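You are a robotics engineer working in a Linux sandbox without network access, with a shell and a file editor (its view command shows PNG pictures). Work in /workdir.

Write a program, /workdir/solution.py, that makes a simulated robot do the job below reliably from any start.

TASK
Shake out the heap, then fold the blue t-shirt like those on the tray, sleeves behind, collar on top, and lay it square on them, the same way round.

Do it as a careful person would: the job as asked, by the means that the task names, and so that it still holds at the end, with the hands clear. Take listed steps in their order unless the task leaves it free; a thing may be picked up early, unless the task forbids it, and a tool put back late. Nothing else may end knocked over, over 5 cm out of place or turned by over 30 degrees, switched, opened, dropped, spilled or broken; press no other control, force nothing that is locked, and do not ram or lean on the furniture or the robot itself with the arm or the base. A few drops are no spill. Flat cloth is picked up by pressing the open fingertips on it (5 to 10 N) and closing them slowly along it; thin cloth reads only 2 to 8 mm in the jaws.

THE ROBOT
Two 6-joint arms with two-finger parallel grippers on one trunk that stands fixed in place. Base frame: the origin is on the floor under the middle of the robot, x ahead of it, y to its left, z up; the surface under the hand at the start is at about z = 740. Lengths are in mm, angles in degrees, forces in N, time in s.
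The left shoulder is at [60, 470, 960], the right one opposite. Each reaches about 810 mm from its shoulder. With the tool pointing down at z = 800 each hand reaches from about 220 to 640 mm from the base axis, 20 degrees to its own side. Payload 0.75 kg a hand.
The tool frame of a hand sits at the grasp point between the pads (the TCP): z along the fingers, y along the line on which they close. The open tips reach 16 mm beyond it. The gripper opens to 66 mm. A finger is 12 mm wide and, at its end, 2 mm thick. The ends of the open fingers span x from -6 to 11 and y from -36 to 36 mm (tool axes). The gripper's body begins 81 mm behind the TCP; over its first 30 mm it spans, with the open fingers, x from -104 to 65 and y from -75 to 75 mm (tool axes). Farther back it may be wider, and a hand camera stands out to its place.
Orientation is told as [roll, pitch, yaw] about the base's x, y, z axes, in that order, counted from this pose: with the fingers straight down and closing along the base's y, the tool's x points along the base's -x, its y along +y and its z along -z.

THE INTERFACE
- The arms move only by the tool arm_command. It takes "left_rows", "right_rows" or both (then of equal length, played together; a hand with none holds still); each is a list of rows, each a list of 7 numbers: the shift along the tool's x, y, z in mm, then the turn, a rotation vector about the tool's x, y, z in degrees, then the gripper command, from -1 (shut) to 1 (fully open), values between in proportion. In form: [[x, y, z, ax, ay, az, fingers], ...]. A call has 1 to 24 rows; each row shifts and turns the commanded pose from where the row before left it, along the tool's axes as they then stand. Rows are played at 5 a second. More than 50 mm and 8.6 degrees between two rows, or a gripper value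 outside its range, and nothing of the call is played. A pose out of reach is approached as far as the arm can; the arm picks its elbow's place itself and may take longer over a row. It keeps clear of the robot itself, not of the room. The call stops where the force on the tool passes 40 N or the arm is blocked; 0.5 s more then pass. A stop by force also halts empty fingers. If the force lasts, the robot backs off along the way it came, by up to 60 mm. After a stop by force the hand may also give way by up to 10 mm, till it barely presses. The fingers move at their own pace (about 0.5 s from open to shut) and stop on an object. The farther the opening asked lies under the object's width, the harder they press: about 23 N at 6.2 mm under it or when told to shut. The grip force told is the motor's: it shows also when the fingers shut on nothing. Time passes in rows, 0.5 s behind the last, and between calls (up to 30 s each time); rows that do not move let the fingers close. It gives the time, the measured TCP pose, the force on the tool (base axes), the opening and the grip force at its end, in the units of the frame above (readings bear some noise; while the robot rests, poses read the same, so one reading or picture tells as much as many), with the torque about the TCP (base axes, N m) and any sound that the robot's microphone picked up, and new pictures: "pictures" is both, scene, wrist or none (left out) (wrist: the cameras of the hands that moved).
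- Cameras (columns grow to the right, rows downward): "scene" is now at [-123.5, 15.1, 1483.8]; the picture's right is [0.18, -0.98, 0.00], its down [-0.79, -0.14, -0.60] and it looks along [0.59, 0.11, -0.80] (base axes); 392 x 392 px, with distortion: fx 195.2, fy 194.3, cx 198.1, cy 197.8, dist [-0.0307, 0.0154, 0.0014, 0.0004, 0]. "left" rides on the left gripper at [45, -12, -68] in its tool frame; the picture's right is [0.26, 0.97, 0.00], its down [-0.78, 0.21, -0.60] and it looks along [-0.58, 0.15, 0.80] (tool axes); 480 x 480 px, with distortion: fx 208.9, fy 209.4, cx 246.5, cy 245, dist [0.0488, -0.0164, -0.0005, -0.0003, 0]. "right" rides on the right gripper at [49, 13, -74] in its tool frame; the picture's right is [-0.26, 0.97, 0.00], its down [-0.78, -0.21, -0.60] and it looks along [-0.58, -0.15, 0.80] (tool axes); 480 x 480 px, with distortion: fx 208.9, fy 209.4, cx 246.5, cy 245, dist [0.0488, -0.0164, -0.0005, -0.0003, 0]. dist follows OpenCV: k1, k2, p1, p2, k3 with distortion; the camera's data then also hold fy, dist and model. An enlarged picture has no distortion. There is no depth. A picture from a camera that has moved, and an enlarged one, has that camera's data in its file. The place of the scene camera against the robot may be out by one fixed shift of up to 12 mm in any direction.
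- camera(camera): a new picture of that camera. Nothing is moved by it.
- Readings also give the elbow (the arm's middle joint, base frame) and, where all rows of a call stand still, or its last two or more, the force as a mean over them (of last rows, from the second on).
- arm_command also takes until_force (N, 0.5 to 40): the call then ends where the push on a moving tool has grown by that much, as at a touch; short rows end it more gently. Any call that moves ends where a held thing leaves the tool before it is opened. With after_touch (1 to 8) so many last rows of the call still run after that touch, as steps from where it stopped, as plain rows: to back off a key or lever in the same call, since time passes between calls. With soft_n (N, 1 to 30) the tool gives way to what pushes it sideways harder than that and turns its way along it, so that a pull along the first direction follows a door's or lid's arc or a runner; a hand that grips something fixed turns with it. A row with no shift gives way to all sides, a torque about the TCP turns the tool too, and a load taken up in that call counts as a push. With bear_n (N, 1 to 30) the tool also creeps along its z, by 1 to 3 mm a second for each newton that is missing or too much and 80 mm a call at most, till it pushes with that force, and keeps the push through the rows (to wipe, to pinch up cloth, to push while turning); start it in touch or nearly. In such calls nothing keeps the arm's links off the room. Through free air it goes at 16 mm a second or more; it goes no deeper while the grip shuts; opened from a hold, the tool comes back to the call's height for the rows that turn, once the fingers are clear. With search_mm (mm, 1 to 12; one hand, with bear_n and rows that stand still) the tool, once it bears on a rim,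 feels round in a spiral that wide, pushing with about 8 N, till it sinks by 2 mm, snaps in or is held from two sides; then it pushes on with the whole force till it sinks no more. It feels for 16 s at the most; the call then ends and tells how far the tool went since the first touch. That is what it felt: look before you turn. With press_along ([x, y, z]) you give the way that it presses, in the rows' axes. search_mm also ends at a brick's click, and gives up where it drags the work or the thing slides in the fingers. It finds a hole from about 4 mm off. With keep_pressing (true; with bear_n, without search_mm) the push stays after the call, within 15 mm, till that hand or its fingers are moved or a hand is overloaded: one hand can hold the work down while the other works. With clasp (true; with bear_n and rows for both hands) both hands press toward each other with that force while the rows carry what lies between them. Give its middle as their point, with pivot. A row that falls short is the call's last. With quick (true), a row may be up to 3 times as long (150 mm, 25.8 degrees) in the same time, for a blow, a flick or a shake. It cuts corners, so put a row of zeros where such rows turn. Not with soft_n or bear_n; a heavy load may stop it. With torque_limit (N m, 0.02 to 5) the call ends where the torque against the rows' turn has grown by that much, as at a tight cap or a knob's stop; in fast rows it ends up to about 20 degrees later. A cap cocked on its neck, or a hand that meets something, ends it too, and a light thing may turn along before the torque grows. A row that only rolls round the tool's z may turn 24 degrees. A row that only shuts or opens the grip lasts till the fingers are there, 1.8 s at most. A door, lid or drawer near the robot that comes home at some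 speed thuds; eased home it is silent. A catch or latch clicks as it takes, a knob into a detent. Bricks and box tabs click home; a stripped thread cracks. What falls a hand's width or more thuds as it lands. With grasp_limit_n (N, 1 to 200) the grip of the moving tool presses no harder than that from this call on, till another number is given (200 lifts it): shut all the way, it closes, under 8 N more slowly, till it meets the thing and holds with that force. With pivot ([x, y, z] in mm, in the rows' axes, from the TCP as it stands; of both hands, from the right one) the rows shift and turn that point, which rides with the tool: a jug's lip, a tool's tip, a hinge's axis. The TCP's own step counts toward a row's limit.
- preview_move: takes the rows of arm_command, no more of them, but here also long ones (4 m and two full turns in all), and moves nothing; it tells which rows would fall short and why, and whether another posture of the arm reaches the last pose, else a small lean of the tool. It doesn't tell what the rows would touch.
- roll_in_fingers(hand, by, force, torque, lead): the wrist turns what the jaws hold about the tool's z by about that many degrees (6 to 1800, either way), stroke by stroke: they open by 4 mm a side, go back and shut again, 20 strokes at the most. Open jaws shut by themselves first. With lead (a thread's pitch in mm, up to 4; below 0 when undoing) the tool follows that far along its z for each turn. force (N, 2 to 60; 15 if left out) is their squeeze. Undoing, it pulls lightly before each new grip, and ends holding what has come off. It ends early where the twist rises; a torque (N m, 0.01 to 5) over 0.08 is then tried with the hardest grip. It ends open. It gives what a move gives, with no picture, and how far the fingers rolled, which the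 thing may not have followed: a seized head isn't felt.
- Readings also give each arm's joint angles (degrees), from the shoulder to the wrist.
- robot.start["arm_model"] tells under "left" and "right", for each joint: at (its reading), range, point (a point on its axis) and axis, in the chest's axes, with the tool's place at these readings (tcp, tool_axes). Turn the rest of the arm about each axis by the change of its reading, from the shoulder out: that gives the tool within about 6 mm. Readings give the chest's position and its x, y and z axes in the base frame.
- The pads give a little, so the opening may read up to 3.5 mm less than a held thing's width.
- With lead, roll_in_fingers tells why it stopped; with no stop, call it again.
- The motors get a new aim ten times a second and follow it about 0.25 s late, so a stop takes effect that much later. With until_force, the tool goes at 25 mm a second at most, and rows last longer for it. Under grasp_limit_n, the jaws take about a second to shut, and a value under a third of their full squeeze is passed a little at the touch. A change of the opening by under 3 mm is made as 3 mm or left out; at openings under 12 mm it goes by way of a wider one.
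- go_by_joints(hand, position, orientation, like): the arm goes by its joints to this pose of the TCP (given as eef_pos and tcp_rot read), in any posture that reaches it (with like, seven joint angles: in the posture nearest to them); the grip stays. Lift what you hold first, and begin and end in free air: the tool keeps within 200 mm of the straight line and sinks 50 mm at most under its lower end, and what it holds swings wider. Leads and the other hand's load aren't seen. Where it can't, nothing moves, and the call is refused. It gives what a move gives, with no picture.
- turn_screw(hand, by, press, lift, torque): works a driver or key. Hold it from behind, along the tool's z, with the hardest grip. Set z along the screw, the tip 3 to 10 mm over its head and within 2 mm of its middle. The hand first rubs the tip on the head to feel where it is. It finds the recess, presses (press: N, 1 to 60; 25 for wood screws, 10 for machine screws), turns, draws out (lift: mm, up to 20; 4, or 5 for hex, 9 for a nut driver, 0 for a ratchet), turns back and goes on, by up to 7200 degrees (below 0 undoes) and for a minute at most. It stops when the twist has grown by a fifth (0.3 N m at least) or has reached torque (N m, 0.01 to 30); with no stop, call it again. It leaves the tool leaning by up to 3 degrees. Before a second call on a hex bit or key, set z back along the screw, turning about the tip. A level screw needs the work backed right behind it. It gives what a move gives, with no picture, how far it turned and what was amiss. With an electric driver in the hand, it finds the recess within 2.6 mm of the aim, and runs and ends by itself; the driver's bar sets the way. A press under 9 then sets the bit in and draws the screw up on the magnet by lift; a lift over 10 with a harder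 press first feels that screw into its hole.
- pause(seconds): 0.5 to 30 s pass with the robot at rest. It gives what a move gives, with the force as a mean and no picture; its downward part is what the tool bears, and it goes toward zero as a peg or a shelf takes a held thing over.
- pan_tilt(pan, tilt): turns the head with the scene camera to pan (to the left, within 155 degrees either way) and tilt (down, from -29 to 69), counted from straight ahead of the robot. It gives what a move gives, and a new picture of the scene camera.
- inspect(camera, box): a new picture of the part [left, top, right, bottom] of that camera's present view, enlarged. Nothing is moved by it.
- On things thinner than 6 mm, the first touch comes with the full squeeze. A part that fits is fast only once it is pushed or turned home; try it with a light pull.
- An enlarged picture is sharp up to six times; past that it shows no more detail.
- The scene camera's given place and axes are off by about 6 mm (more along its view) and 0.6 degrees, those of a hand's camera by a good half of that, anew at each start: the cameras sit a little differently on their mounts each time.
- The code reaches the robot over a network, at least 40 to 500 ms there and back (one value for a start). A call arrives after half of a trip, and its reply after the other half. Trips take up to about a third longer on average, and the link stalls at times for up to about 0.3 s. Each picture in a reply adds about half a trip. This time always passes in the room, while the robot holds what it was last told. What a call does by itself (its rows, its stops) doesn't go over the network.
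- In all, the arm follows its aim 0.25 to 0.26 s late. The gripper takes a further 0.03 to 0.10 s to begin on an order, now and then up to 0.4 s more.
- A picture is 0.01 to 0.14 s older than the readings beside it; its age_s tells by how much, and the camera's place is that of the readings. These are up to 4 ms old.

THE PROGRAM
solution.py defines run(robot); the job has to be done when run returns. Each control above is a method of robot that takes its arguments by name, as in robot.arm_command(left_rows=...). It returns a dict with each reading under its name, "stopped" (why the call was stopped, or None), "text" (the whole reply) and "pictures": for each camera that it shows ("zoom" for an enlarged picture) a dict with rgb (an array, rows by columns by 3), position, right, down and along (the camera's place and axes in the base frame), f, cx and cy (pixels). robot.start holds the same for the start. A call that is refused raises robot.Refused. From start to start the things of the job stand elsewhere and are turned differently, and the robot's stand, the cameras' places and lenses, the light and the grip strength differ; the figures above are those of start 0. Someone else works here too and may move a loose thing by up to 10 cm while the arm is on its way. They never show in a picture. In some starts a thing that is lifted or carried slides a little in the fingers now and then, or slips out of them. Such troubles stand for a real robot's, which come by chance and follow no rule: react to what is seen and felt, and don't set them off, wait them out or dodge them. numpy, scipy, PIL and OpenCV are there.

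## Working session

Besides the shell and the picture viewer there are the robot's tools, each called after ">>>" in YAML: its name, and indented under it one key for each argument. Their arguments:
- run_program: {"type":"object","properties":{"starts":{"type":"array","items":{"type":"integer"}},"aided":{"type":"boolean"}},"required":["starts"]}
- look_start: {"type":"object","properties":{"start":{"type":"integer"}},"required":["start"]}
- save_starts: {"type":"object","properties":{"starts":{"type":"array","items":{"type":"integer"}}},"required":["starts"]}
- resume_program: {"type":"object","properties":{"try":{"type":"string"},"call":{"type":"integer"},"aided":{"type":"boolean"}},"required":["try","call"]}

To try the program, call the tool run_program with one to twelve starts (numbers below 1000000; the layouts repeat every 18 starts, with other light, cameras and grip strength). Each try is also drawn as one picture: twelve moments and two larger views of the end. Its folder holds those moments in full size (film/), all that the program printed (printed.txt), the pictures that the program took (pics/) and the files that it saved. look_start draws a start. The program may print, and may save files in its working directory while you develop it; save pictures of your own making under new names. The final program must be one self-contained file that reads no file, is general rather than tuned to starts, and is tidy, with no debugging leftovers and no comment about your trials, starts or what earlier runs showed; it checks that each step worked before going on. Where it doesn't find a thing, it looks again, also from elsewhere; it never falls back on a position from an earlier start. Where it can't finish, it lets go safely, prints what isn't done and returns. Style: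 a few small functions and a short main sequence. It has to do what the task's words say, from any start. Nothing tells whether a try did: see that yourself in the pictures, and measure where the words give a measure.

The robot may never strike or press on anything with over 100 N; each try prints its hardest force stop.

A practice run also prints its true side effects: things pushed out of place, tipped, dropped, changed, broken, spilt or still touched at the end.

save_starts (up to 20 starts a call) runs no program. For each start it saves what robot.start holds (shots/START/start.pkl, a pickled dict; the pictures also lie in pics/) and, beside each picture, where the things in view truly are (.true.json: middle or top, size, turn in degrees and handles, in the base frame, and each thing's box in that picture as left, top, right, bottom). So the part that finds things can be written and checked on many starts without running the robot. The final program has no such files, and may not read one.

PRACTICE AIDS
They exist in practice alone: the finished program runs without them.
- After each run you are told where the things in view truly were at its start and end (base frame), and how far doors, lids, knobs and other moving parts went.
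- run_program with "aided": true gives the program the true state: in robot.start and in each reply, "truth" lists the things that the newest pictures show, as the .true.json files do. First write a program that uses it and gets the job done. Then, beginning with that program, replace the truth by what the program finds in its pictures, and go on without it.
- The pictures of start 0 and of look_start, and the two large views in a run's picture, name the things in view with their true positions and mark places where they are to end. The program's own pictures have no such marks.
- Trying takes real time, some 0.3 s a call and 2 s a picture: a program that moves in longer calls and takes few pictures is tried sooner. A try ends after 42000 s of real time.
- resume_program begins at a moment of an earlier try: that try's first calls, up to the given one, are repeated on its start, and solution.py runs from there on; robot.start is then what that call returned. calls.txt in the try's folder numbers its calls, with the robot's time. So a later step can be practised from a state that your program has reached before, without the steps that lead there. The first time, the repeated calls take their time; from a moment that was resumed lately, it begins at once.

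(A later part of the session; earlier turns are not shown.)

```bash
cd /workdir && wc dev/base.py dev/steps.py && cat dev/base.py
```

```text
  586  3385 27598 dev/base.py
  376  2111 16793 dev/steps.py
  962  5496 44391 total
"""Shake out the blue t-shirt, fold it like those on the tray and lay it on them."""
import itertools

import cv2
import numpy as np
from scipy import ndimage, optimize
from scipy.spatial.transform import Rotation

HANDS = ("left", "right")
SIDE = {"left": 1, "right": -1}
TABLE = 740.0
FINGERTIP = 16.0                    # from the TCP to the ends of the fingers
WRIST = 216.0                       # from the wrist joint to the ends of the fingers
UPPER_ARM, FOREARM = 306.0, 300.0
DECK_X, DECK_Z = 182.0, 860.0       # front edge and top of the plate that the arms stand on
FINGERS_DOWN = np.diag([-1.0, 1.0, -1.0])
# Balls that enclose a gripper: x, y, z from the fingertips in tool axes, and radius.
GRIPPER = np.array([[0, 48, -112, 32], [0, -48, -112, 32], [0, 0, -115, 38], [-95, 0, -135, 32],
                    [53, 0, -90, 17], [0, 0, -170, 36], [0, 0, -220, 45], [0, 0, -45, 35]], float)
MAP_CORNER, MAP_CELL, MAP_SHAPE = np.array([150.0, -760.0]), 2.0, (420, 680)
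MAP = np.moveaxis(np.indices(MAP_SHAPE), 0, -1) * MAP_CELL + MAP_CORNER


class Setback(Exception):
    """A step did not work out."""


class Unseen(Setback):
    """Something does not show in the picture."""


def vec(*values):
    return np.array(values, float)


def unit(v):
    return v / (np.linalg.norm(v, axis=-1, keepdims=True) + 1e-9)


def heading(v):
    return np.degrees(np.arctan2(v[1], v[0]))


def toward(angle):
    return vec(np.cos(np.radians(angle)), np.sin(np.radians(angle)))


def wrap(angle, period=360):
    return (angle + period / 2) % period - period / 2


def above(xy, height):
    return vec(xy[0], xy[1], TABLE + height)


# ---------------------------------------------------------------- arm geometry

def shoulder(hand):
    return vec(60, 470 * SIDE[hand], 960)


def bearing(hand, point):
    return heading(point[:2] - shoulder(hand)[:2])


def tool(yaw, lean=0.0):
    """Fingers down and closing across yaw, their tips swung toward yaw by lean."""
    return Rotation.from_euler("ZY", [yaw, -lean], degrees=True).as_matrix() @ FINGERS_DOWN


def strain(hand, tip, fingers):
    """How far beyond its comfortable range the arm would be (below 0: within it), and the wrist's bend."""
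    wrist = tip - WRIST * fingers - shoulder(hand)
    span = np.linalg.norm(wrist, axis=-1)
    rise = np.arcsin(wrist[..., 2] / span)
    spread = np.arccos(np.minimum(span / (UPPER_ARM + FOREARM), 1))
    out, up, forearm = np.sum(unit(wrist[..., :2]) * fingers[..., :2], -1), fingers[..., 2], rise - spread
    bend = np.degrees(np.arctan2(out * np.sin(forearm) - up * np.cos(forearm), out * np.cos(forearm) + up * np.sin(forearm)))
    return np.max([span - 582, 3 * (13 - np.degrees(rise + spread)), bend - 116, 2 * (20 - bend)], 0), bend


def eased(hand, tip, axes):
    """The tool's axes, with the fingers swung away from the shoulder as far as it takes to reach tip."""
    hinge = vec(*toward(bearing(hand, tip) - 90), 0)
    options = Rotation.from_rotvec(np.outer(np.arange(0, 90, 0.5), hinge), degrees=True).as_matrix() @ axes
    return options[np.argmin(np.maximum(strain(hand, tip, options[:, :, 2])[0], 0))]


def balls(tip, axes):
    return tip + GRIPPER[:, :3] @ axes.T


def stances(hand, tip, closing=None, best_lean=5):
    """Ways (cost, yaw, lean) to set both fingertips down at tip, best closing along that heading."""
    out, straight = [], bearing(hand, tip)
    for swing, lean in itertools.product(range(-140, 141, 10), range(-35, 66, 5)):
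        axes = tool(straight + swing, lean)
        excess, bend = strain(hand, tip, axes[:, 2])
        if excess > 0 or (swing and bend < 25) or abs(swing) + abs(lean) > 160:
            continue
        centres = balls(tip, axes)
        off_deck = np.hypot(np.maximum(centres[:, 0] - DECK_X, 0), np.maximum(centres[:, 2] - DECK_Z - 60, 0))
        if np.all(off_deck > GRIPPER[:, 3] + 8):
            askew = 0 if closing is None else wrap(straight + swing + 90 - closing, 180)
            out.append((askew ** 2 + 0.3 * (lean - best_lean) ** 2 + 0.02 * swing ** 2, straight + swing, lean))
    return sorted(out)


def choose_stances(spots, level=0):
    """A (yaw, lean) for each hand at its (place, closing, lean) such that the grippers keep apart, if there is one."""
    options = {hand: stances(hand, above(xy, level), *wishes) for hand, (xy, *wishes) in spots.items()}
    if not all(options.values()):
        return None
    if len(options) == 1:
        return {hand: ways[0][1:] for hand, ways in options.items()}
    a, b = (np.array([balls(above(spots[hand][0], 0), tool(*way[1:])) for way in options[hand]]) for hand in HANDS)
    gaps = np.linalg.norm(a[:, None, :, None] - b[None, :, None], axis=-1) - GRIPPER[:, 3, None] - GRIPPER[:, 3]
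    cost = np.add.outer(*([way[0] for way in options[hand]] for hand in HANDS))
    cost[gaps.min((2, 3)) < 18] = np.inf
    if np.isinf(cost.min()):
        return None
    return {hand: options[hand][i][1:] for hand, i in zip(HANDS, np.unravel_index(cost.argmin(), cost.shape))}


# ---------------------------------------------------------------- the robot

class Rig:
    """Moves the fingertips to places as the scene camera sees them."""

    def __init__(self, robot):
        self.robot, self.reply = robot, robot.start
        self.bias = {hand: np.zeros(3) for hand in HANDS}
        self.aim = {hand: self.measured(hand) for hand in HANDS}
        self.jaws = {hand: 66.0 if self.opening(hand) > 30 else 0.0 for hand in HANDS}
        self.stance = {}
        self.last_held = np.zeros((2, 2))
        self.camera_shift = np.zeros(3)
        self.head = self.wood = None
        self.pans = itertools.cycle([-8, -28, 10])

    def measured(self, hand):
        axes = Rotation.from_euler("xyz", self.reply[hand + "_tcp_rot"], degrees=True).as_matrix() @ FINGERS_DOWN
        return self.reply[hand + "_eef_pos"] + FINGERTIP * axes[:, 2] + self.bias[hand], axes

    def opening(self, hand):
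        return self.reply[hand + "_opening"]

    def tip(self, hand):
        return self.aim[hand][0]

    def play(self, paths, **options):
        """Send one row for each (tip, axes, jaws) in the hands' paths."""
        for first in range(0, len(next(iter(paths.values()))), 24):
            parts = {hand: [self.aim[hand], *path[first:first + 24]] for hand, path in paths.items()}
            rows = {hand + "_rows": [row(a, b) for a, b in zip(part, part[1:])] for hand, part in parts.items()}
            self.reply = self.robot.arm_command(**rows, **options)
            for hand, part in parts.items():
                self.aim[hand], self.jaws[hand] = part[-1][:2], part[-1][2]
            missed = max(np.linalg.norm(self.measured(hand)[0] - self.tip(hand)) for hand in paths)
            failed = self.reply["stopped"] or ("out of reach" in self.reply["text"] and missed > 35 and "out of reach")
            if failed or "bear_n" in options:
                self.aim.update({hand: self.measured(hand) for hand in paths})
            if failed:
                raise Setback(f"a move was cut short ({failed})")

    def line(self, hand, start, goal, rows):
        turn = Rotation.from_matrix(start[1].T @ eased(hand, *goal[:2])).as_rotvec()
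        path = []
        for share in np.arange(1, rows + 1) / rows:
            tip = start[0] + share * (goal[0] - start[0])
            axes = eased(hand, tip, start[1] @ Rotation.from_rotvec(share * turn).as_matrix())
            path.append((tip, axes, goal[2] if len(goal) > 2 else start[2]))
        return path

    def move(self, *waypoints, speed=220, rest=0, **options):
        """Go through waypoints, each a dict of hand: (tip, axes) or (tip, axes, jaws), at speed mm/s."""
        paths = {hand: [(*self.aim[hand], self.jaws[hand])] for hand in waypoints[0]}
        most = 3 if options.get("quick") else 1
        for waypoint in waypoints:
            way = max(np.linalg.norm(goal[0] - paths[hand][-1][0]) for hand, goal in waypoint.items())
            for rows in range(max(1, int(np.ceil(way * 5 / speed))), 80):
                legs = {hand: self.line(hand, paths[hand][-1], goal, rows) for hand, goal in waypoint.items()}
                if all(row_size(a, b) < most for hand, leg in legs.items() for a, b in zip(paths[hand][-1:] + leg, leg)):
                    break
            for hand, leg in legs.items():
                paths[hand] += leg
        self.play({hand: path[1:] + path[-1:] * rest for hand, path in paths.items()}, **options)

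    def set_jaws(self, hands, widths, **options):
        self.play({hand: [(*self.aim[hand], width) for width in widths] for hand in hands}, **options)

    def zoom(self, centre, radius):
        """An enlarged scene picture of what lies within radius of centre."""
        half = self.head["f"] * radius / ((centre - self.head["position"]) @ self.head["along"])
        middle = np.clip(project(self.head, centre + self.camera_shift), half, len(self.head["rgb"]) - 1 - half)
        box = [int(round(v)) for v in (*(middle - half), *(middle + half))]
        picture = dict(self.robot.inspect(camera="scene", box=box)["pictures"]["zoom"])
        picture["position"] = picture["position"] - self.camera_shift
        return picture


def row(a, b):
    """The row that leads from pose a to pose b."""
    shift = a[1].T @ (b[0] - a[0] - FINGERTIP * (b[1][:, 2] - a[1][:, 2]))
    turn = Rotation.from_matrix(a[1].T @ b[1]).as_rotvec(degrees=True)
    return [*shift.tolist(), *turn.tolist(), float(b[2]) / 33 - 1]


def row_size(a, b):
    """The step from pose a to pose b, as a share of what one row may hold."""
    step = row(a, b)
    return max(np.linalg.norm(step[:3]) / 49.5, np.linalg.norm(step[3:6]) / 8.5)


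# ---------------------------------------------------------------- pictures

def project(picture, points):
    rays = points - picture["position"]
    flat = np.stack([rays @ picture["right"], rays @ picture["down"]], -1) / (rays @ picture["along"])[..., None]
    return vec(picture["cx"], picture["cy"]) + picture["f"] * flat


def unproject(picture, pixels, level, axis=2):
    """Where the pixels' rays meet the plane on which that coordinate equals level."""
    flat = (pixels - vec(picture["cx"], picture["cy"])) / picture["f"]
    rays = picture["along"] + flat[..., :1] * picture["right"] + flat[..., 1:] * picture["down"]
    return picture["position"] + rays * (level - picture["position"][axis]) / rays[..., axis, None]


def tones(picture, wood):
    """Log red, green and blue of each pixel against the table's, which takes out the light's colour."""
    return np.moveaxis(np.log((cv2.GaussianBlur(picture["rgb"].astype(np.float32), (0, 0), 0.8) + 4) / (wood + 4)), 2, 0)


def blue_cloth(picture, wood):
    red, _, blue = tones(picture, wood)
    sure = ndimage.binary_opening((blue - red > 0.8) & (blue > -0.9), iterations=1)
    return ndimage.binary_dilation(sure, iterations=2) & (blue - red > 0.58)


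def largest(mask):
    labels, count = ndimage.label(mask)
    if not count:
        return mask
    return ndimage.binary_fill_holes(labels == 1 + np.argmax(np.bincount(labels.ravel())[1:]))
< truncated lines 273-312 >
...k))
        self.depths = (inner - outer) * MAP_CELL

    def depth(self, points):
        """How far inside the region the points lie; below 0 outside."""
        return ndimage.map_coordinates(self.depths, ((np.atleast_2d(points) - MAP_CORNER) / MAP_CELL).T, order=1, mode="nearest")

    def inside(self, point, radius):
        """The middle of what lies within radius of a point of the rim."""
        return self.cells[np.linalg.norm(self.cells - point, axis=1) < radius].mean(0)

    def corners(self):
        """The rim's outward corners, each with the share of its surroundings that the region covers."""
        before, after = unit(np.roll(self.rim, 9, 0) - self.rim), unit(np.roll(self.rim, -9, 0) - self.rim)
        sharp = np.degrees(np.arccos(np.clip(-np.sum(before * after, 1), -1, 1)))
        sharp[self.depth(self.rim + 8 * unit(before + after)) < 0] = 0
        sharp = ndimage.gaussian_filter1d(sharp, 1, mode="wrap")
        peaks = (sharp == ndimage.maximum_filter1d(sharp, 21, mode="wrap")) & (sharp > 25)
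        return [(point, np.sum(np.linalg.norm(self.cells - point, axis=1) < 35) * MAP_CELL ** 2 / (np.pi * 35 ** 2))
                for point in self.rim[peaks]]


def edge_points(*corners):
    """Points every 10 mm along a line through corners (s, t), and their mirror images."""
    legs = [np.linspace(a, b, int(np.linalg.norm(np.subtract(a, b)) / 10) + 1) for a, b in zip(corners, corners[1:])]
    return np.vstack(legs + [leg * (1, -1) for leg in legs])


def match(patch, frame, points, slack=10):
    """The share of the frame's points that lie on the patch's rim."""
    return float(np.mean(np.exp(-(patch.depth(frame.place(points)) / slack) ** 2)))


def best_frame(score, poses):
    """The frame with the highest score(frame, slack), sought from each of the poses."""
    def refine(pose, slack):
        start = np.vstack([pose, pose + np.diag([slack, slack, slack / 4])])
        return optimize.minimize(lambda p: -score(Frame(*p), slack), pose, method="Nelder-Mead",
                                 options={"initial_simplex": start, "xatol": 0.5, "fatol": 0.005}).x

    return max((Frame(*refine(refine(pose, 30), 12)) for pose in poses), key=lambda frame: score(frame, 12))


# ---------------------------------------------------------------- finding the shirt and the tray

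HALF_WIDTH = 162.0
HEM = edge_points((0, 5), (0, HALF_WIDTH - 15))
SIDES = edge_points((15, HALF_WIDTH), (170, HALF_WIDTH))
BODY = edge_points((30, 130), (160, 130), (160, 0), (30, 0), (30, 130))
HALF_FOLD = np.vstack([HEM, edge_points((8, HALF_WIDTH), (20, HALF_WIDTH))])
TRAY_RIM = edge_points((-138, 5), (-138, 116), (138, 116), (138, 5))
PILE_EDGE = np.vstack([edge_points((-115, 5), (-115, 85)), edge_points((-100, 96), (80, 96)), edge_points((100, 85), (114, 55))])
PILE_LENGTH, PILE_WIDTH, PILE_HEIGHT = 229.0, 189.0, 47.0


def sun_within(picture, wood, region, height):
    """The middle of the sun that is printed on a shirt's front, if it shows in that region of the map."""
    red, _, blue = tones(picture, wood)
    sun = largest(ndimage.binary_opening(region & from_above(picture, (blue - red < -0.35) & (red > -0.2), height), iterations=2))
    return Patch(sun).centre if sun.sum() * MAP_CELL ** 2 > 500 else None


def look(rig, height=5):
    """The blue shirt's patch on the table's map, with the place of its sun."""
    for radius in (380, 620):
        picture = rig.zoom(above((480, 40), height), radius)
        mask = largest(from_above(picture, blue_cloth(picture, rig.wood), height))
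        if mask.sum() * MAP_CELL ** 2 > 10000:
            shirt = Patch(mask)
            shirt.sun = sun_within(picture, rig.wood, hull(mask), height)
            return shirt
    raise Unseen("the blue t-shirt is not in view")


def look_at_pile(rig, pile):
    """All blue cloth that shows on and around the pile, with the place of its sun."""
    height = PILE_HEIGHT + 18
    picture = rig.zoom(above(pile.origin, height), 230)
    mask = from_above(picture, blue_cloth(picture, rig.wood), height) & (np.linalg.norm(MAP - pile.origin, axis=-1) < 230)
    mask = ndimage.binary_opening(mask, iterations=2)
    if mask.sum() * MAP_CELL ** 2 < 10000:
        raise Setback("the t-shirt does not lie on the pile")
    shirt = Patch(mask)
    shirt.sun = sun_within(picture, rig.wood, hull(mask), height)
    return shirt


def find_hem(shirt):
    """The frame at the middle of the hem, s toward the collar, that best explains the outline."""
    def score(frame, slack):
        overhang = np.mean(np.minimum(shirt.depth(frame.place(BODY)), 0))
        return match(shirt, frame, HEM, slack) + match(shirt, frame, SIDES, slack) + overhang / 10

    outline = cv2.approxPolyDP(cv2.convexHull(shirt.rim.astype(np.float32)), 12, True)[:, 0].astype(float)
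    poses = []
    for a, b in zip(outline, np.roll(outline, 1, 0)):
        angle = heading(b - a) + 90
        poses.append(vec(*(a + b) / 2, wrap(angle + 180 * (toward(angle) @ (shirt.centre - a) < 0))))
    return best_frame(score, poses)


def find_half_fold(shirt):
    """The frame at the middle of the fold across the shirt, s toward the collar."""
    start = Frame(*shirt.sun, HALF_PLACE.angle)
    fold = best_frame(lambda frame, slack: match(shirt, frame, HEM, slack), [vec(*start.at(-85, 0), start.angle)])
    right, left = sides_at(shirt, fold, 14)
    return Frame(*fold.at(0, np.median([(right + left) / 2, *(fold.local(shirt.sun)[1] + vec(-3, 3))])), fold.angle)


def sides_at(shirt, frame, s):
    cells = frame.local(shirt.cells)
    across = cells[np.abs(cells[:, 0] - s) < 6, 1]
    return (across.min(), across.max()) if len(across) else (0.0, 0.0)


def collar_at(shirt, frame):
    cells = frame.local(shirt.cells)
    return cells[np.abs(cells[:, 1]) < 80, 0].max(initial=0)


def tray_edge(picture, wood):
    """The pixels at which the dark brown tray borders on the table."""
    red, green, blue = tones(picture, wood)
    brown = ndimage.binary_opening((red - green > 0.17) & (green < -0.75) & (green - blue < 0.45))
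    table = ndimage.binary_opening((np.abs(red - green) < 0.15) & (np.abs(green - blue) < 0.3), iterations=2)
    return brown & ndimage.binary_dilation(table, iterations=4)


def fit_tray(edge, near, reach, turn):
    """The tray's outline that fits the edge best, within reach and turn of a frame."""
    def score(frame, slack):
        return match(edge, frame, TRAY_RIM, slack) * (abs(frame.angle - near.angle) < turn + 12)

    shifts = np.arange(-reach, reach + 1, 25)
    poses = [near.pose + step for step in itertools.product(shifts, shifts, range(-turn, turn + 1, 15))]
    return best_frame(score, sorted(poses, key=lambda pose: -score(Frame(*pose), 20))[:6])


def find_print(picture, wood, near):
    """The frame at the sun on the pile's top shirt, s away from the sea that is printed below it."""
    sun = sun_within(picture, wood, np.linalg.norm(MAP - near, axis=-1) < 85, PILE_HEIGHT)
    if sun is not None:
        sea = from_above(picture, blue_cloth(picture, wood), PILE_HEIGHT) & (np.linalg.norm(MAP - sun, axis=-1) < 125)
        if sea.any():
            return Frame(*sun, heading(sun - Patch(largest(sea)).centre))
    raise Unseen("the shirts on the tray are not in view")


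def find_tray(rig, expected=None):
    """The frame at the tray's middle, s toward the collars of the shirts on it."""
    near = expected or Frame(450, -400, 0)
    for radius in (310 if expected else 385, 560):
        picture = rig.zoom(above(near.origin, 0), radius)
        mask = from_above(picture, tray_edge(picture, rig.wood), 6)
        if mask.any():
            edge = Patch(mask)
            tray = fit_tray(edge, near, radius - 185, 30 if expected else 90)
            if match(edge, tray, TRAY_RIM) > 0.25:
                return tray if expected else fit_tray(edge, find_print(picture, rig.wood, tray.origin), 50, 30)
    raise Unseen("the tray is not in view")


def find_rim(rig, rim):
    """Where along the frame's s axis the right hand's camera sees the reddish tray end and the table begin."""
    picture = rig.robot.inspect(camera="right", box=[106, 40, 386, 320])["pictures"]["zoom"]
    across, along = np.arange(-55, 56), np.arange(40)
    points = above(rim.origin, 3) + across[:, None, None] * vec(*rim.axes[0], 0) + along[:, None] * rig.aim["right"][1][:, 0]
    pixels = project(picture, points - rig.bias["right"]).astype(np.float32)
    colours = cv2.remap(picture["rgb"], pixels[..., 0], pixels[..., 1], cv2.INTER_LINEAR, borderMode=cv2.BORDER_REPLICATE)
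    redness = ndimage.uniform_filter1d(np.log(colours.mean(1) + 4) @ (1, -1.5, 0.5), 3)
    edge = across[redness > np.median(redness[-15:]) + 0.1].max(initial=across[0])
    if abs(edge) > 38:
        raise Setback("the tray's rim is not under the fingers")
    return edge


def find_pile(rig, tray):
    """The frame at the middle of the top shirt on the tray."""
    picture = rig.zoom(above(tray.origin, 0), 240)
    red, _, blue = tones(picture, rig.wood)
    pale = from_above(picture, (blue - red > 0.2) & (blue > -0.7), PILE_HEIGHT - 6) & np.all(np.abs(tray.local(MAP)) < (160, 135), -1)
    pale = largest(ndimage.binary_opening(pale, iterations=2))
    if pale.sum() * MAP_CELL ** 2 < 0.6 * PILE_LENGTH * PILE_WIDTH:
        raise Unseen("the shirts on the tray are not in view")
    patch = Patch(pale)
    return best_frame(lambda frame, slack: match(patch, frame, PILE_EDGE, slack), [tray.pose])


# ---------------------------------------------------------------- basic moves

def park(rig, hands=HANDS):
    rig.move({hand: (vec(320, 480 * SIDE[hand], 1050), tool(0), 66) for hand in hands}, speed=400, quick=True)


def sight(rig, hand):
    """How far from their reading the camera sees the shut fingertips."""
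    tip, axes = rig.measured(hand)
    picture = rig.zoom(tip, 90)
    red, green, blue = tones(picture, rig.wood)
    dark = largest((np.maximum(green, blue) < -0.55) & (red < green + 0.05))
    seen = unproject(picture, np.argwhere(dark)[:, ::-1], tip[2]) - tip
    seen = seen[np.linalg.norm(seen, axis=1) < 40]
    if not len(seen):
        raise Unseen("the fingertips are not in view")
    along = seen @ unit(unproject(picture, project(picture, tip + 10 * axes[:, 2]), tip[2]) - tip)
    return seen[along > along.max() - 2].mean(0)


def calibrate(rig):
    """Aim the head, learn the table's colour, and see where the camera puts each hand's fingertips."""
    rig.head = rig.robot.pan_tilt(pan=next(rig.pans), tilt=50)["pictures"]["scene"]
    spots = np.array([above(xy, 0) for xy in itertools.product(range(300, 700, 20), range(-250, 350, 20))])
    columns, rows = np.clip(np.round(project(rig.head, spots)), 0, len(rig.head["rgb"]) - 1).astype(int).T
    colours = rig.head["rgb"][rows, columns]
    rig.wood = np.median(colours[colours[:, 0] >= 0.9 * colours[:, 2]], 0)
    rig.move({hand: (vec(470, 135 * SIDE[hand], 925), tool(12 * SIDE[hand]), 0) for hand in HANDS}, rest=2)
    offsets = {hand: sight(rig, hand) for hand in HANDS}
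    common = np.mean(list(offsets.values()), 0)
    rig.camera_shift += common
    for hand in HANDS:
        rig.bias[hand] += offsets[hand] - common
        rig.aim[hand] = (rig.tip(hand) + offsets[hand] - common, rig.aim[hand][1])
    park(rig)


def gather(rig, hands, jaws):
    """Press the open fingertips on the cloth and shut them along it."""
    rig.set_jaws(hands, [jaws] * 3, bear_n=6)
    try:
        rig.set_jaws(hands, [jaws * 0.65, 14, 0], bear_n=6)
    except Setback:                 # a ridge that gives way between the pads ends the call as if it had slipped out
        rig.set_jaws(hands, [8, 0], bear_n=6)


def pinch(rig, spots, jaws=40, level=0, wanted=1.8):
    """Pinch up the cloth at each hand's (place, closing heading, lean), again if it reads thinner than wanted."""
    chosen = choose_stances(spots, level)
    if not chosen:
        raise Setback("the hands cannot get at the cloth")
    rig.stance.update(chosen)

    def poses(height):
        return {hand: (above(spots[hand][0], level + height), tool(*way), jaws) for hand, way in chosen.items()}

    rig.move(poses(130), speed=400, quick=True)
    rig.move(poses(40), poses(8), speed=160)
    gather(rig, spots, jaws)
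    for _ in range(2):
        thin = [hand for hand in spots if rig.opening(hand) < wanted]
        if thin:
            gather(rig, thin, jaws)
    if any(rig.opening(hand) < 1.8 for hand in spots):
        let_go(rig, list(spots), jaws)
        raise Setback("a pinch caught too little cloth")


def let_go(rig, hands=HANDS, jaws=30):
    if len(hands) == 2:
        rig.last_held = np.array([rig.tip(hand)[:2] for hand in HANDS])
    rig.stance = {hand: way for hand, way in rig.stance.items() if hand not in hands}
    rig.set_jaws(hands, [jaws])
    rig.move({hand: (rig.tip(hand) - 45 * rig.aim[hand][1][:, 2], rig.aim[hand][1]) for hand in hands},
             {hand: (rig.tip(hand) - 60 * rig.aim[hand][1][:, 2] + vec(0, 0, 70), rig.aim[hand][1]) for hand in hands})
    park(rig, hands)


class Hold:
    """Cloth held in the hands that have pinched it."""

    def __init__(self, rig):
        tips = [rig.tip(hand)[:2] for hand in HANDS if hand in rig.stance]
        self.rig, self.gap = rig, np.linalg.norm(tips[0] - tips[-1])
        self.start = Frame(*np.mean(tips, 0), wrap(heading(tips[0] - tips[-1]) - 90))
        self.stance = {hand: (yaw - self.start.angle, lean) for hand, (yaw, lean) in rig.stance.items()}
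        self.trim = {hand: np.zeros(3) for hand in HANDS}

    def at(self, frame, s, height, roll=0):
        """Poses to the left and right of the frame's s axis, the fingertips swung along it by roll."""
        swing = Rotation.from_rotvec(vec(*frame.axes[1], 0) * -roll, degrees=True).as_matrix()
        return {hand: (above(frame.at(s, SIDE[hand] * self.gap / 2), height) + self.trim[hand],
                       swing @ tool(yaw + frame.angle, lean)) for hand, (yaw, lean) in self.stance.items()}

    def go(self, frame, *points, **options):
        self.rig.move(*[self.at(frame, *point) for point in points], **options)
        if min(self.rig.opening(hand) for hand in self.stance) < 0.6:
            raise Setback("the cloth slipped out of the fingers")

    def learn_sag(self):
        """From now on aim beyond each place by as much as the soft arms fall short at present."""
        self.trim = {hand: np.clip(self.rig.tip(hand) - self.rig.measured(hand)[0], -25, 25) for hand in HANDS}

    def shake(self, frame, s, height):
        self.go(frame, *[(s + 35, height - 45), (s - 35, height + 25)] * 3, (s, height), speed=700, quick=True, rest=2)

    def stretch(self, frame, s, height, most):
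        while self.gap < most:
            self.gap += 30
            self.go(frame, (s, height))
            reached = np.linalg.norm(self.rig.measured("left")[0] - self.rig.measured("right")[0])
            if self.gap - reached > 16:
                self.gap = reached - 15
                return
```

```bash
cd /workdir && sed -n 1,330p dev/steps.py
```

```text
# ---------------------------------------------------------------- the tray

COLLAR_END, LEFT_SIDE = vec(133, 0), vec(0, 111)    # where the tray's rim is taken


def rim_pose(tray, spot, height, outward=0.0):
    """The right hand astride the tray's rim, leaning away from the pile."""
    out = tray.angle + heading(spot)
    tilt = Rotation.from_rotvec(22 * vec(*toward(out + 90), 0), degrees=True).as_matrix()
    tip = above(tray.place(spot) + (outward + 0.4 * max(height - 12, 0)) * toward(out), height)
    return tip, tilt @ tool(tray.angle + 90 - heading(spot))


def rim_in_reach(tray, spot):
    tip, axes = rim_pose(tray, spot, 5)
    return eased("right", tip, axes)[:, 2] @ axes[:, 2] > np.cos(np.radians(10))


def close_to(a, b, distance, angle):
    return np.linalg.norm(a.origin - b.origin) < distance and abs(wrap(a.angle - b.angle)) < angle


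class Tray:
    """The tray with the pile, which the right hand slides to where both hands reach it, and back."""

    def __init__(self, rig):
        self.rig = rig
        self.frame = self.home = None
        self.away = False

    def locate(self):
        self.frame = find_tray(self.rig, self.frame)
        if not self.away:
            self.home = self.frame
        return self.frame

    def take_rim(self, spot):
        """Pinch the rim without touching the pile. Gives the offset from the seen rim to the fingertips."""
        rig, tray = self.rig, self.frame
        rig.move({"right": (*rim_pose(tray, spot, 150, -15), 28)}, speed=400, quick=True)
        rig.move({"right": rim_pose(tray, spot, 70, 15)}, rest=2)
        outward = find_rim(rig, Frame(*tray.place(spot), tray.angle + heading(spot))) - 3
        if not close_to(self.locate(), tray, 20, 8):
            raise Setback("the tray has been moved")
        rig.move({"right": rim_pose(tray, spot, 55, outward + 3)}, {"right": rim_pose(tray, spot, 30, outward + 3)}, speed=80, rest=1)
        (low, axes), lag = rim_pose(tray, spot, 10, outward), rig.tip("right") - rig.measured("right")[0]
        rig.move({"right": (low + lag * (1, 1, 0), axes)}, speed=50)
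        rig.set_jaws(["right"], [28] * 5, bear_n=5)
        self.away = True
        rig.set_jaws(["right"], [0])
        if not 4 < rig.opening("right") < 10:
            raise Setback("the fingers missed the tray's rim")
        return rig.tip("right") + vec(0, 0, 1) - rim_pose(tray, spot, 0)[0]

    def steer(self, goal, spot, distance, angle):
        way = np.linspace(self.frame.pose, goal.pose, 9)[1:]
        offset = self.take_rim(spot)
        for _ in range(3):
            poses = [rim_pose(Frame(*pose), spot, 0) for pose in way]
            try:
                self.rig.move(*[{"right": (tip + offset, axes)} for tip, axes in poses], speed=90)
            finally:
                self.frame = Frame(*way[np.argmin([np.linalg.norm(tip + offset - self.rig.tip("right")) +
                                                   100 * np.linalg.norm(axes - self.rig.aim["right"][1]) for tip, axes in poses])])
            if close_to(self.locate(), goal, distance, angle):
                return
            way = [way[-1] + np.clip(goal.pose - self.frame.pose, (-30, -30, -12), (30, 30, 12))]

    def slide(self, goal, spot, distance=20, angle=12):
        """Bring the tray within distance and angle of goal."""
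        for _ in range(4):
            if close_to(self.locate(), goal, distance, angle):
                return
            try:
                self.steer(goal, spot, distance / 2, angle / 2)
            except Setback as setback:
                print("Trying again:", setback)
            let_go(self.rig, ["right"], 16)
        if not close_to(self.locate(), goal, 1.5 * distance, 1.5 * angle):
            raise Setback("the tray could not be slid into place")

    def near_home(self):
        """The place nearest to the tray's own where the hand has room at the collar end."""
        places = (Frame(*self.home.pose + (-back, back / 3, 0)) for back in range(0, 400, 10))
        return next(place for place in places if rim_in_reach(place, COLLAR_END))

    def fetch(self):
        if not rim_in_reach(self.locate(), COLLAR_END):
            self.slide(Frame(*self.near_home().pose - (30, 0, 0)), LEFT_SIDE, 25, 20)
        self.slide(TRAY_PLACE, COLLAR_END, 16, 5)

    def put_back(self):
        if self.away:
            self.slide(self.near_home(), COLLAR_END)
            self.slide(self.home, LEFT_SIDE, 24, 15)
            self.away = False
        return True


# ---------------------------------------------------------------- the steps

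AHEAD = Frame(0, 15, 0)             # along which the shirt is shaken out and spread
ASIDE = Frame(440, -30, -85)        # where the hem is laid down for the hands to change corners
HALF_PLACE = Frame(433, 222, -72)   # where the fold across the shirt is laid down
TRAY_PLACE = Frame(475, -200, -72)  # where both hands reach the pile
ALONE = {"left": Frame(310, 330, -52), "right": Frame(590, 0, 141)}    # where one hand lays the shirt down
VARIANT = [0]
UPPER_HALF = PILE_LENGTH - 3        # from the fold across the shirt to its collar
BULGE = 8.0                         # by which the thick sides of a folded shirt seem to stand out


def corner_grips(rig, shirt, chance):
    """Where to pinch two sharp corners: far apart but not diagonally, and off the line that was held last."""
    def doubt(point, cover):
        turned_away = unit(point - shirt.inside(point, 35)) @ unit(point - rig.head["position"][:2])
        return 400 * max(cover, 0.32) + 90 * max(turned_away, 0) ** 2 + chance * np.random.random()

    def merit(a, b):
        apart = np.linalg.norm(a - b)
        fresh = np.linalg.norm(np.linspace(*rig.last_held) - np.array([[a], [b]]), axis=-1).min(1).max()
        like_hem = fresh > 100 and 235 < apart < 335 and np.all(np.abs(shirt.depth(np.linspace(a, b)) - 12) < 20)
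        return min(apart, 350, 1250 - 2 * apart) + 0.6 * min(a[1] - b[1], 250) + min(fresh, 250) + 220 * like_hem

    corners = [(shirt.inside(point, 28), doubt(point, cover)) for point, cover in shirt.corners()]
    pairs = [(merit(a, b) - da - db, a, b) for (a, da), (b, db) in itertools.permutations(corners, 2) if a[1] > b[1] - 60]
    for _, *points in sorted(pairs, key=lambda pair: -pair[0]):
        spots = {hand: (point, bearing(hand, point) + 90) for hand, point in zip(HANDS, points)}
        if choose_stances(spots):
            return spots
    raise Setback("no two corners of the t-shirt are in reach")


def lay_by_corners(rig, spots):
    """Take the heap by two far corners, shake it out and lay it down toward the robot."""
    pinch(rig, spots, jaws=50)
    hold = Hold(rig)
    hold.go(hold.start, (10, 120))
    hold.gap, hold.stance = np.clip(hold.gap, 290, 500), {"left": (-70, 0), "right": (70, 0)}
    hold.go(AHEAD, (520, 420))
    hold.stretch(AHEAD, 520, 420, 560)
    hold.shake(AHEAD, 520, 420)
    hold.go(AHEAD, (690, 400), speed=300, quick=True)
    hold.go(AHEAD, (690, 350), (350, 25), (300, 10), speed=200)
    let_go(rig)


def hem_grips(shirt, hem, side):
    """Where to pinch the hem's corners, the left hand on that side (1 or -1) of the hem's frame."""
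    spots = {}
    for hand in HANDS:
        t = side * SIDE[hand]
        corner = shirt.rim[np.argmin(np.linalg.norm(shirt.rim - hem.at(-15, t * (HALF_WIDTH + 15)), axis=1))]
        spots[hand] = (corner + vec(15, -18 * t) @ hem.axes, hem.angle + 90 - 25 * SIDE[hand])
    return spots if spots["left"][0][1] - spots["right"][0][1] > -90 and choose_stances(spots) else None


def lift_by_hem(rig, spots):
    pinch(rig, spots)
    hold = Hold(rig)
    hold.gap = min(hold.gap, 285)
    if abs(hold.start.angle) > 45:
        hold.go(Frame(480, 15, hold.start.angle * 0.7), (0, 130))
    hold.stance = {"left": (-25, 15), "right": (25, 15)}
    hold.go(AHEAD, (500, 200), (480, 520))
    hold.shake(AHEAD, 480, 520)
    return hold


def lay_by_hem(rig, spots):
    """Take the shirt by its hem, shake it and spread it with the collar away from the robot."""
    hold = lift_by_hem(rig, spots)
    hold.go(AHEAD, (725, 490), speed=300, quick=True, rest=2)
    hold.go(AHEAD, (735, 430), (715, 370), (660, 300), (360, 28), (279, 10), speed=200)
    let_go(rig)


def turn_over(rig, spots):
    """Lay the shirt down sideways by its hem, change corners between the hands, and spread it other side up."""
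    hold = lift_by_hem(rig, spots)
    hold.go(Frame(470, 80, ASIDE.angle / 2), (0, 500))
    hold.stance = {"left": (30, 10), "right": (90, 0)}
    hold.go(ASIDE, (-245, 480), (-275, 400), rest=2)
    hold.go(ASIDE, (-290, 320), (-40, 28), (0, 10), speed=200)
    let_go(rig)
    spots = hem_grips(look(rig), Frame(*ASIDE.origin, ASIDE.angle + 180), 1)
    if spots:
        lay_by_hem(rig, spots)


def waist_grips(shirt, hem):
    """Where to pinch both sides of the spread shirt for the fold across it."""
    s = collar_at(shirt, hem) - UPPER_HALF
    right, left = sides_at(shirt, hem, s - 35)
    return {"left": (hem.at(s, left - 18), hem.angle), "right": (hem.at(s, right + 18), hem.angle)}


def fold_in_half(rig, spots):
    """Lift the spread shirt by both sides and lay its upper half down on its lower half."""
    pinch(rig, spots)
    hold = Hold(rig)
    hold.gap += 8
    hold.go(hold.start, (30, 120))
    hold.go(Frame(510, 10, HALF_PLACE.angle / 2), (0, 310))
    if VARIANT[0]:
        hold.shake(Frame(510, 10, HALF_PLACE.angle / 2), 0, 330)
    hold.go(HALF_PLACE, (240, 300), (265, 270), speed=150, rest=2)
    if VARIANT[0]:
        hold.go(HALF_PLACE, (265, 220), (35, 25), (0, 10), speed=180)
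    else:
        hold.go(HALF_PLACE, (270, 220), (235, 160), (170, 145), (35, 25), (0, 10), speed=180)
    let_go(rig)


def lift_by_side(rig, shirt, fold):
    """Lift all layers of the halved shirt along the line of its right side fold."""
    top = collar_at(shirt, fold)
    spots = {"left": (fold.at(17, -98), fold.angle + 90, 40), "right": (fold.at(max(top - 58, 165), -101), fold.angle + 90, -18)}
    pinch(rig, spots, jaws=56, wanted=5.4)
    hold = Hold(rig)
    hold.gap += 8
    hold.go(hold.start, (35, 130), (70, 400))
    return hold, fold.local(hold.start.origin)[0] - top / 2


def lay_on_pile(hold, pile, shift, farther, turn):
    """Let the hanging left side down on the pile, then draw the front back over it and over the right side."""
    back = Frame(*pile.at(shift, -PILE_WIDTH / 2), pile.angle + 94)
    across = Frame(*back.at(farther, 2 * -turn), pile.angle + 91 + turn)
    top = PILE_HEIGHT
    hold.go(across, (45, top + 370), speed=180, rest=3)
    hold.learn_sag()
    hold.go(across, (50, top + 323), (215, top + 160), speed=130)
    hold.learn_sag()
    hold.go(back, (125, top + 130, 12), (80, top + 70, 24), (35, top + 24, 30), speed=110)
    hold.learn_sag()
    hold.go(back, (7, top + 14, 30), speed=60)
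    return back


def misfit(shirt, pile):
    """How far the shirt is seen beyond the pile: at its fold end, at its collar, and along its left side."""
    along = pile.local(shirt.cells)[:, 0]
    left = vec(*[sides_at(shirt, pile, s)[1] for s in range(-90, 51, 35)]) - PILE_WIDTH / 2 - BULGE
    return -along.min() - PILE_LENGTH / 2 - BULGE, along.max() - PILE_LENGTH / 2, left


def fold_onto_pile(rig, tray):
    """Fold both sides behind the halved shirt while laying it on the pile, and lift it again if it lies askew."""
    tray.fetch()
    place, pile = tray.frame, find_pile(rig, tray.frame)
    shirt = look(rig, 8)
    if not lies_halved(shirt):
        raise Setback("the t-shirt has been moved")
    hold, off_middle = lift_by_side(rig, shirt, find_half_fold(shirt))
    correction = vec(off_middle + 9, 0, 0)
    for _ in range(3):
        back = lay_on_pile(hold, pile, *correction)
        fold_end, collar, left = misfit(look_at_pile(rig, pile), pile)
        if fold_end + collar > 15 or not close_to(tray.locate(), place, 18, 6):
            break
        if max(abs(fold_end), abs(collar), *np.abs(left)) < 21:
            let_go(rig, jaws=20)
            return pile
        correction += np.clip([(fold_end - collar) / 2, -left.mean(), 0.3 * (left[0] - left[-1])], (-20, -25, -6), (20, 25, 6))
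        hold.go(back, (60, PILE_HEIGHT + 110, 15), (110, PILE_HEIGHT + 230), (50, PILE_HEIGHT + 390))
        hold.go(hold.start, (70, 420))
        hold.shake(hold.start, 70, 420)
    raise Setback("the t-shirt does not come to lie square on the pile")


def lies_square(rig, pile):
    shirt = look_at_pile(rig, pile)
    fold_end, collar, left = misfit(shirt, pile)
    right = -pile.local(shirt.cells)[:, 1].min() - PILE_WIDTH / 2 - BULGE
    return shirt.sun is not None and max(abs(fold_end), abs(collar), abs(right), abs(pile.local(shirt.sun)[1]), *np.abs(left)) < 25


def take_off(rig, shirt, tray):
    """Pinch a shirt that lies askew on the tray, clear of the pile's edges."""
    beyond = np.max(np.abs(tray.local(shirt.cells)) - (PILE_LENGTH / 2, PILE_WIDTH / 2), 1)
    best = np.argmax(np.minimum(np.abs(beyond - 10), 2 * shirt.depth(shirt.cells)))
    spot = shirt.cells[best]
    pinch(rig, {"left" if spot[1] > 0 else "right": (spot,)}, level=(PILE_HEIGHT + 10) * (beyond[best] < 0))


def put_down(rig):
    """Shake out whatever cloth a hand still holds, lay it at length on the table, and clear the hands."""
    held = sorted((hand for hand in rig.stance if rig.jaws[hand] < 1 and rig.opening(hand) > 0.6), key=rig.opening)[-1:]
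    empty = [hand for hand in HANDS if hand not in held and rig.jaws[hand] < 66]
    if empty:
        let_go(rig, empty)
    if held:
        hand, hold = held[0], Hold(rig)
        hold.go(hold.start, (0, max(380, rig.tip(hand)[2] - TABLE)))
        hold.stance = {hand: (-45 * SIDE[hand] - ALONE[hand].angle, 0)}
        hold.go(ALONE[hand], (250, 560))
        hold.shake(ALONE[hand], 250, 560)
        hold.go(ALONE[hand], (350, 500), (350, 430), (40, 30), (0, 12))
        rig.last_held = np.zeros((2, 2))
        let_go(rig, held)


def lies_halved(shirt):
    if shirt.sun is None:
        return False
    fold = find_half_fold(shirt)
    return match(shirt, fold, HEM) > 0.6 and abs(collar_at(shirt, fold) - PILE_LENGTH) < 20 and close_to(fold, HALF_PLACE, 120, 25)


def shows_hem(shirt, hem):
    return min(match(shirt, hem, HEM, 13), match(shirt, hem, SIDES, 13)) > 0.52 and collar_at(shirt, hem) > 262


def lies_spread(shirt, hem):
    """Whether the shirt lies front up and at full length, with its hem toward the robot and both sleeves out."""
    across = hem.local(shirt.cells)[:, 1]
    sleeves = min(across.max(), -across.min()) > HALF_WIDTH + 22
    return shirt.sun is not None and sleeves and abs(wrap(hem.angle)) < 25 and collar_at(shirt, hem) > 375


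def choose_step(rig, shirt, history):
    """The step that suits how the shirt lies on the table, and where to pinch for it."""
    hem = find_hem(shirt)
    front = -1 if shirt.sun is None else 1
    if shows_hem(shirt, hem):
        if lies_spread(shirt, hem):
            return fold_in_half, waist_grips(shirt, hem)
        front_up, back_up = hem_grips(shirt, hem, front), hem_grips(shirt, hem, -front)
```

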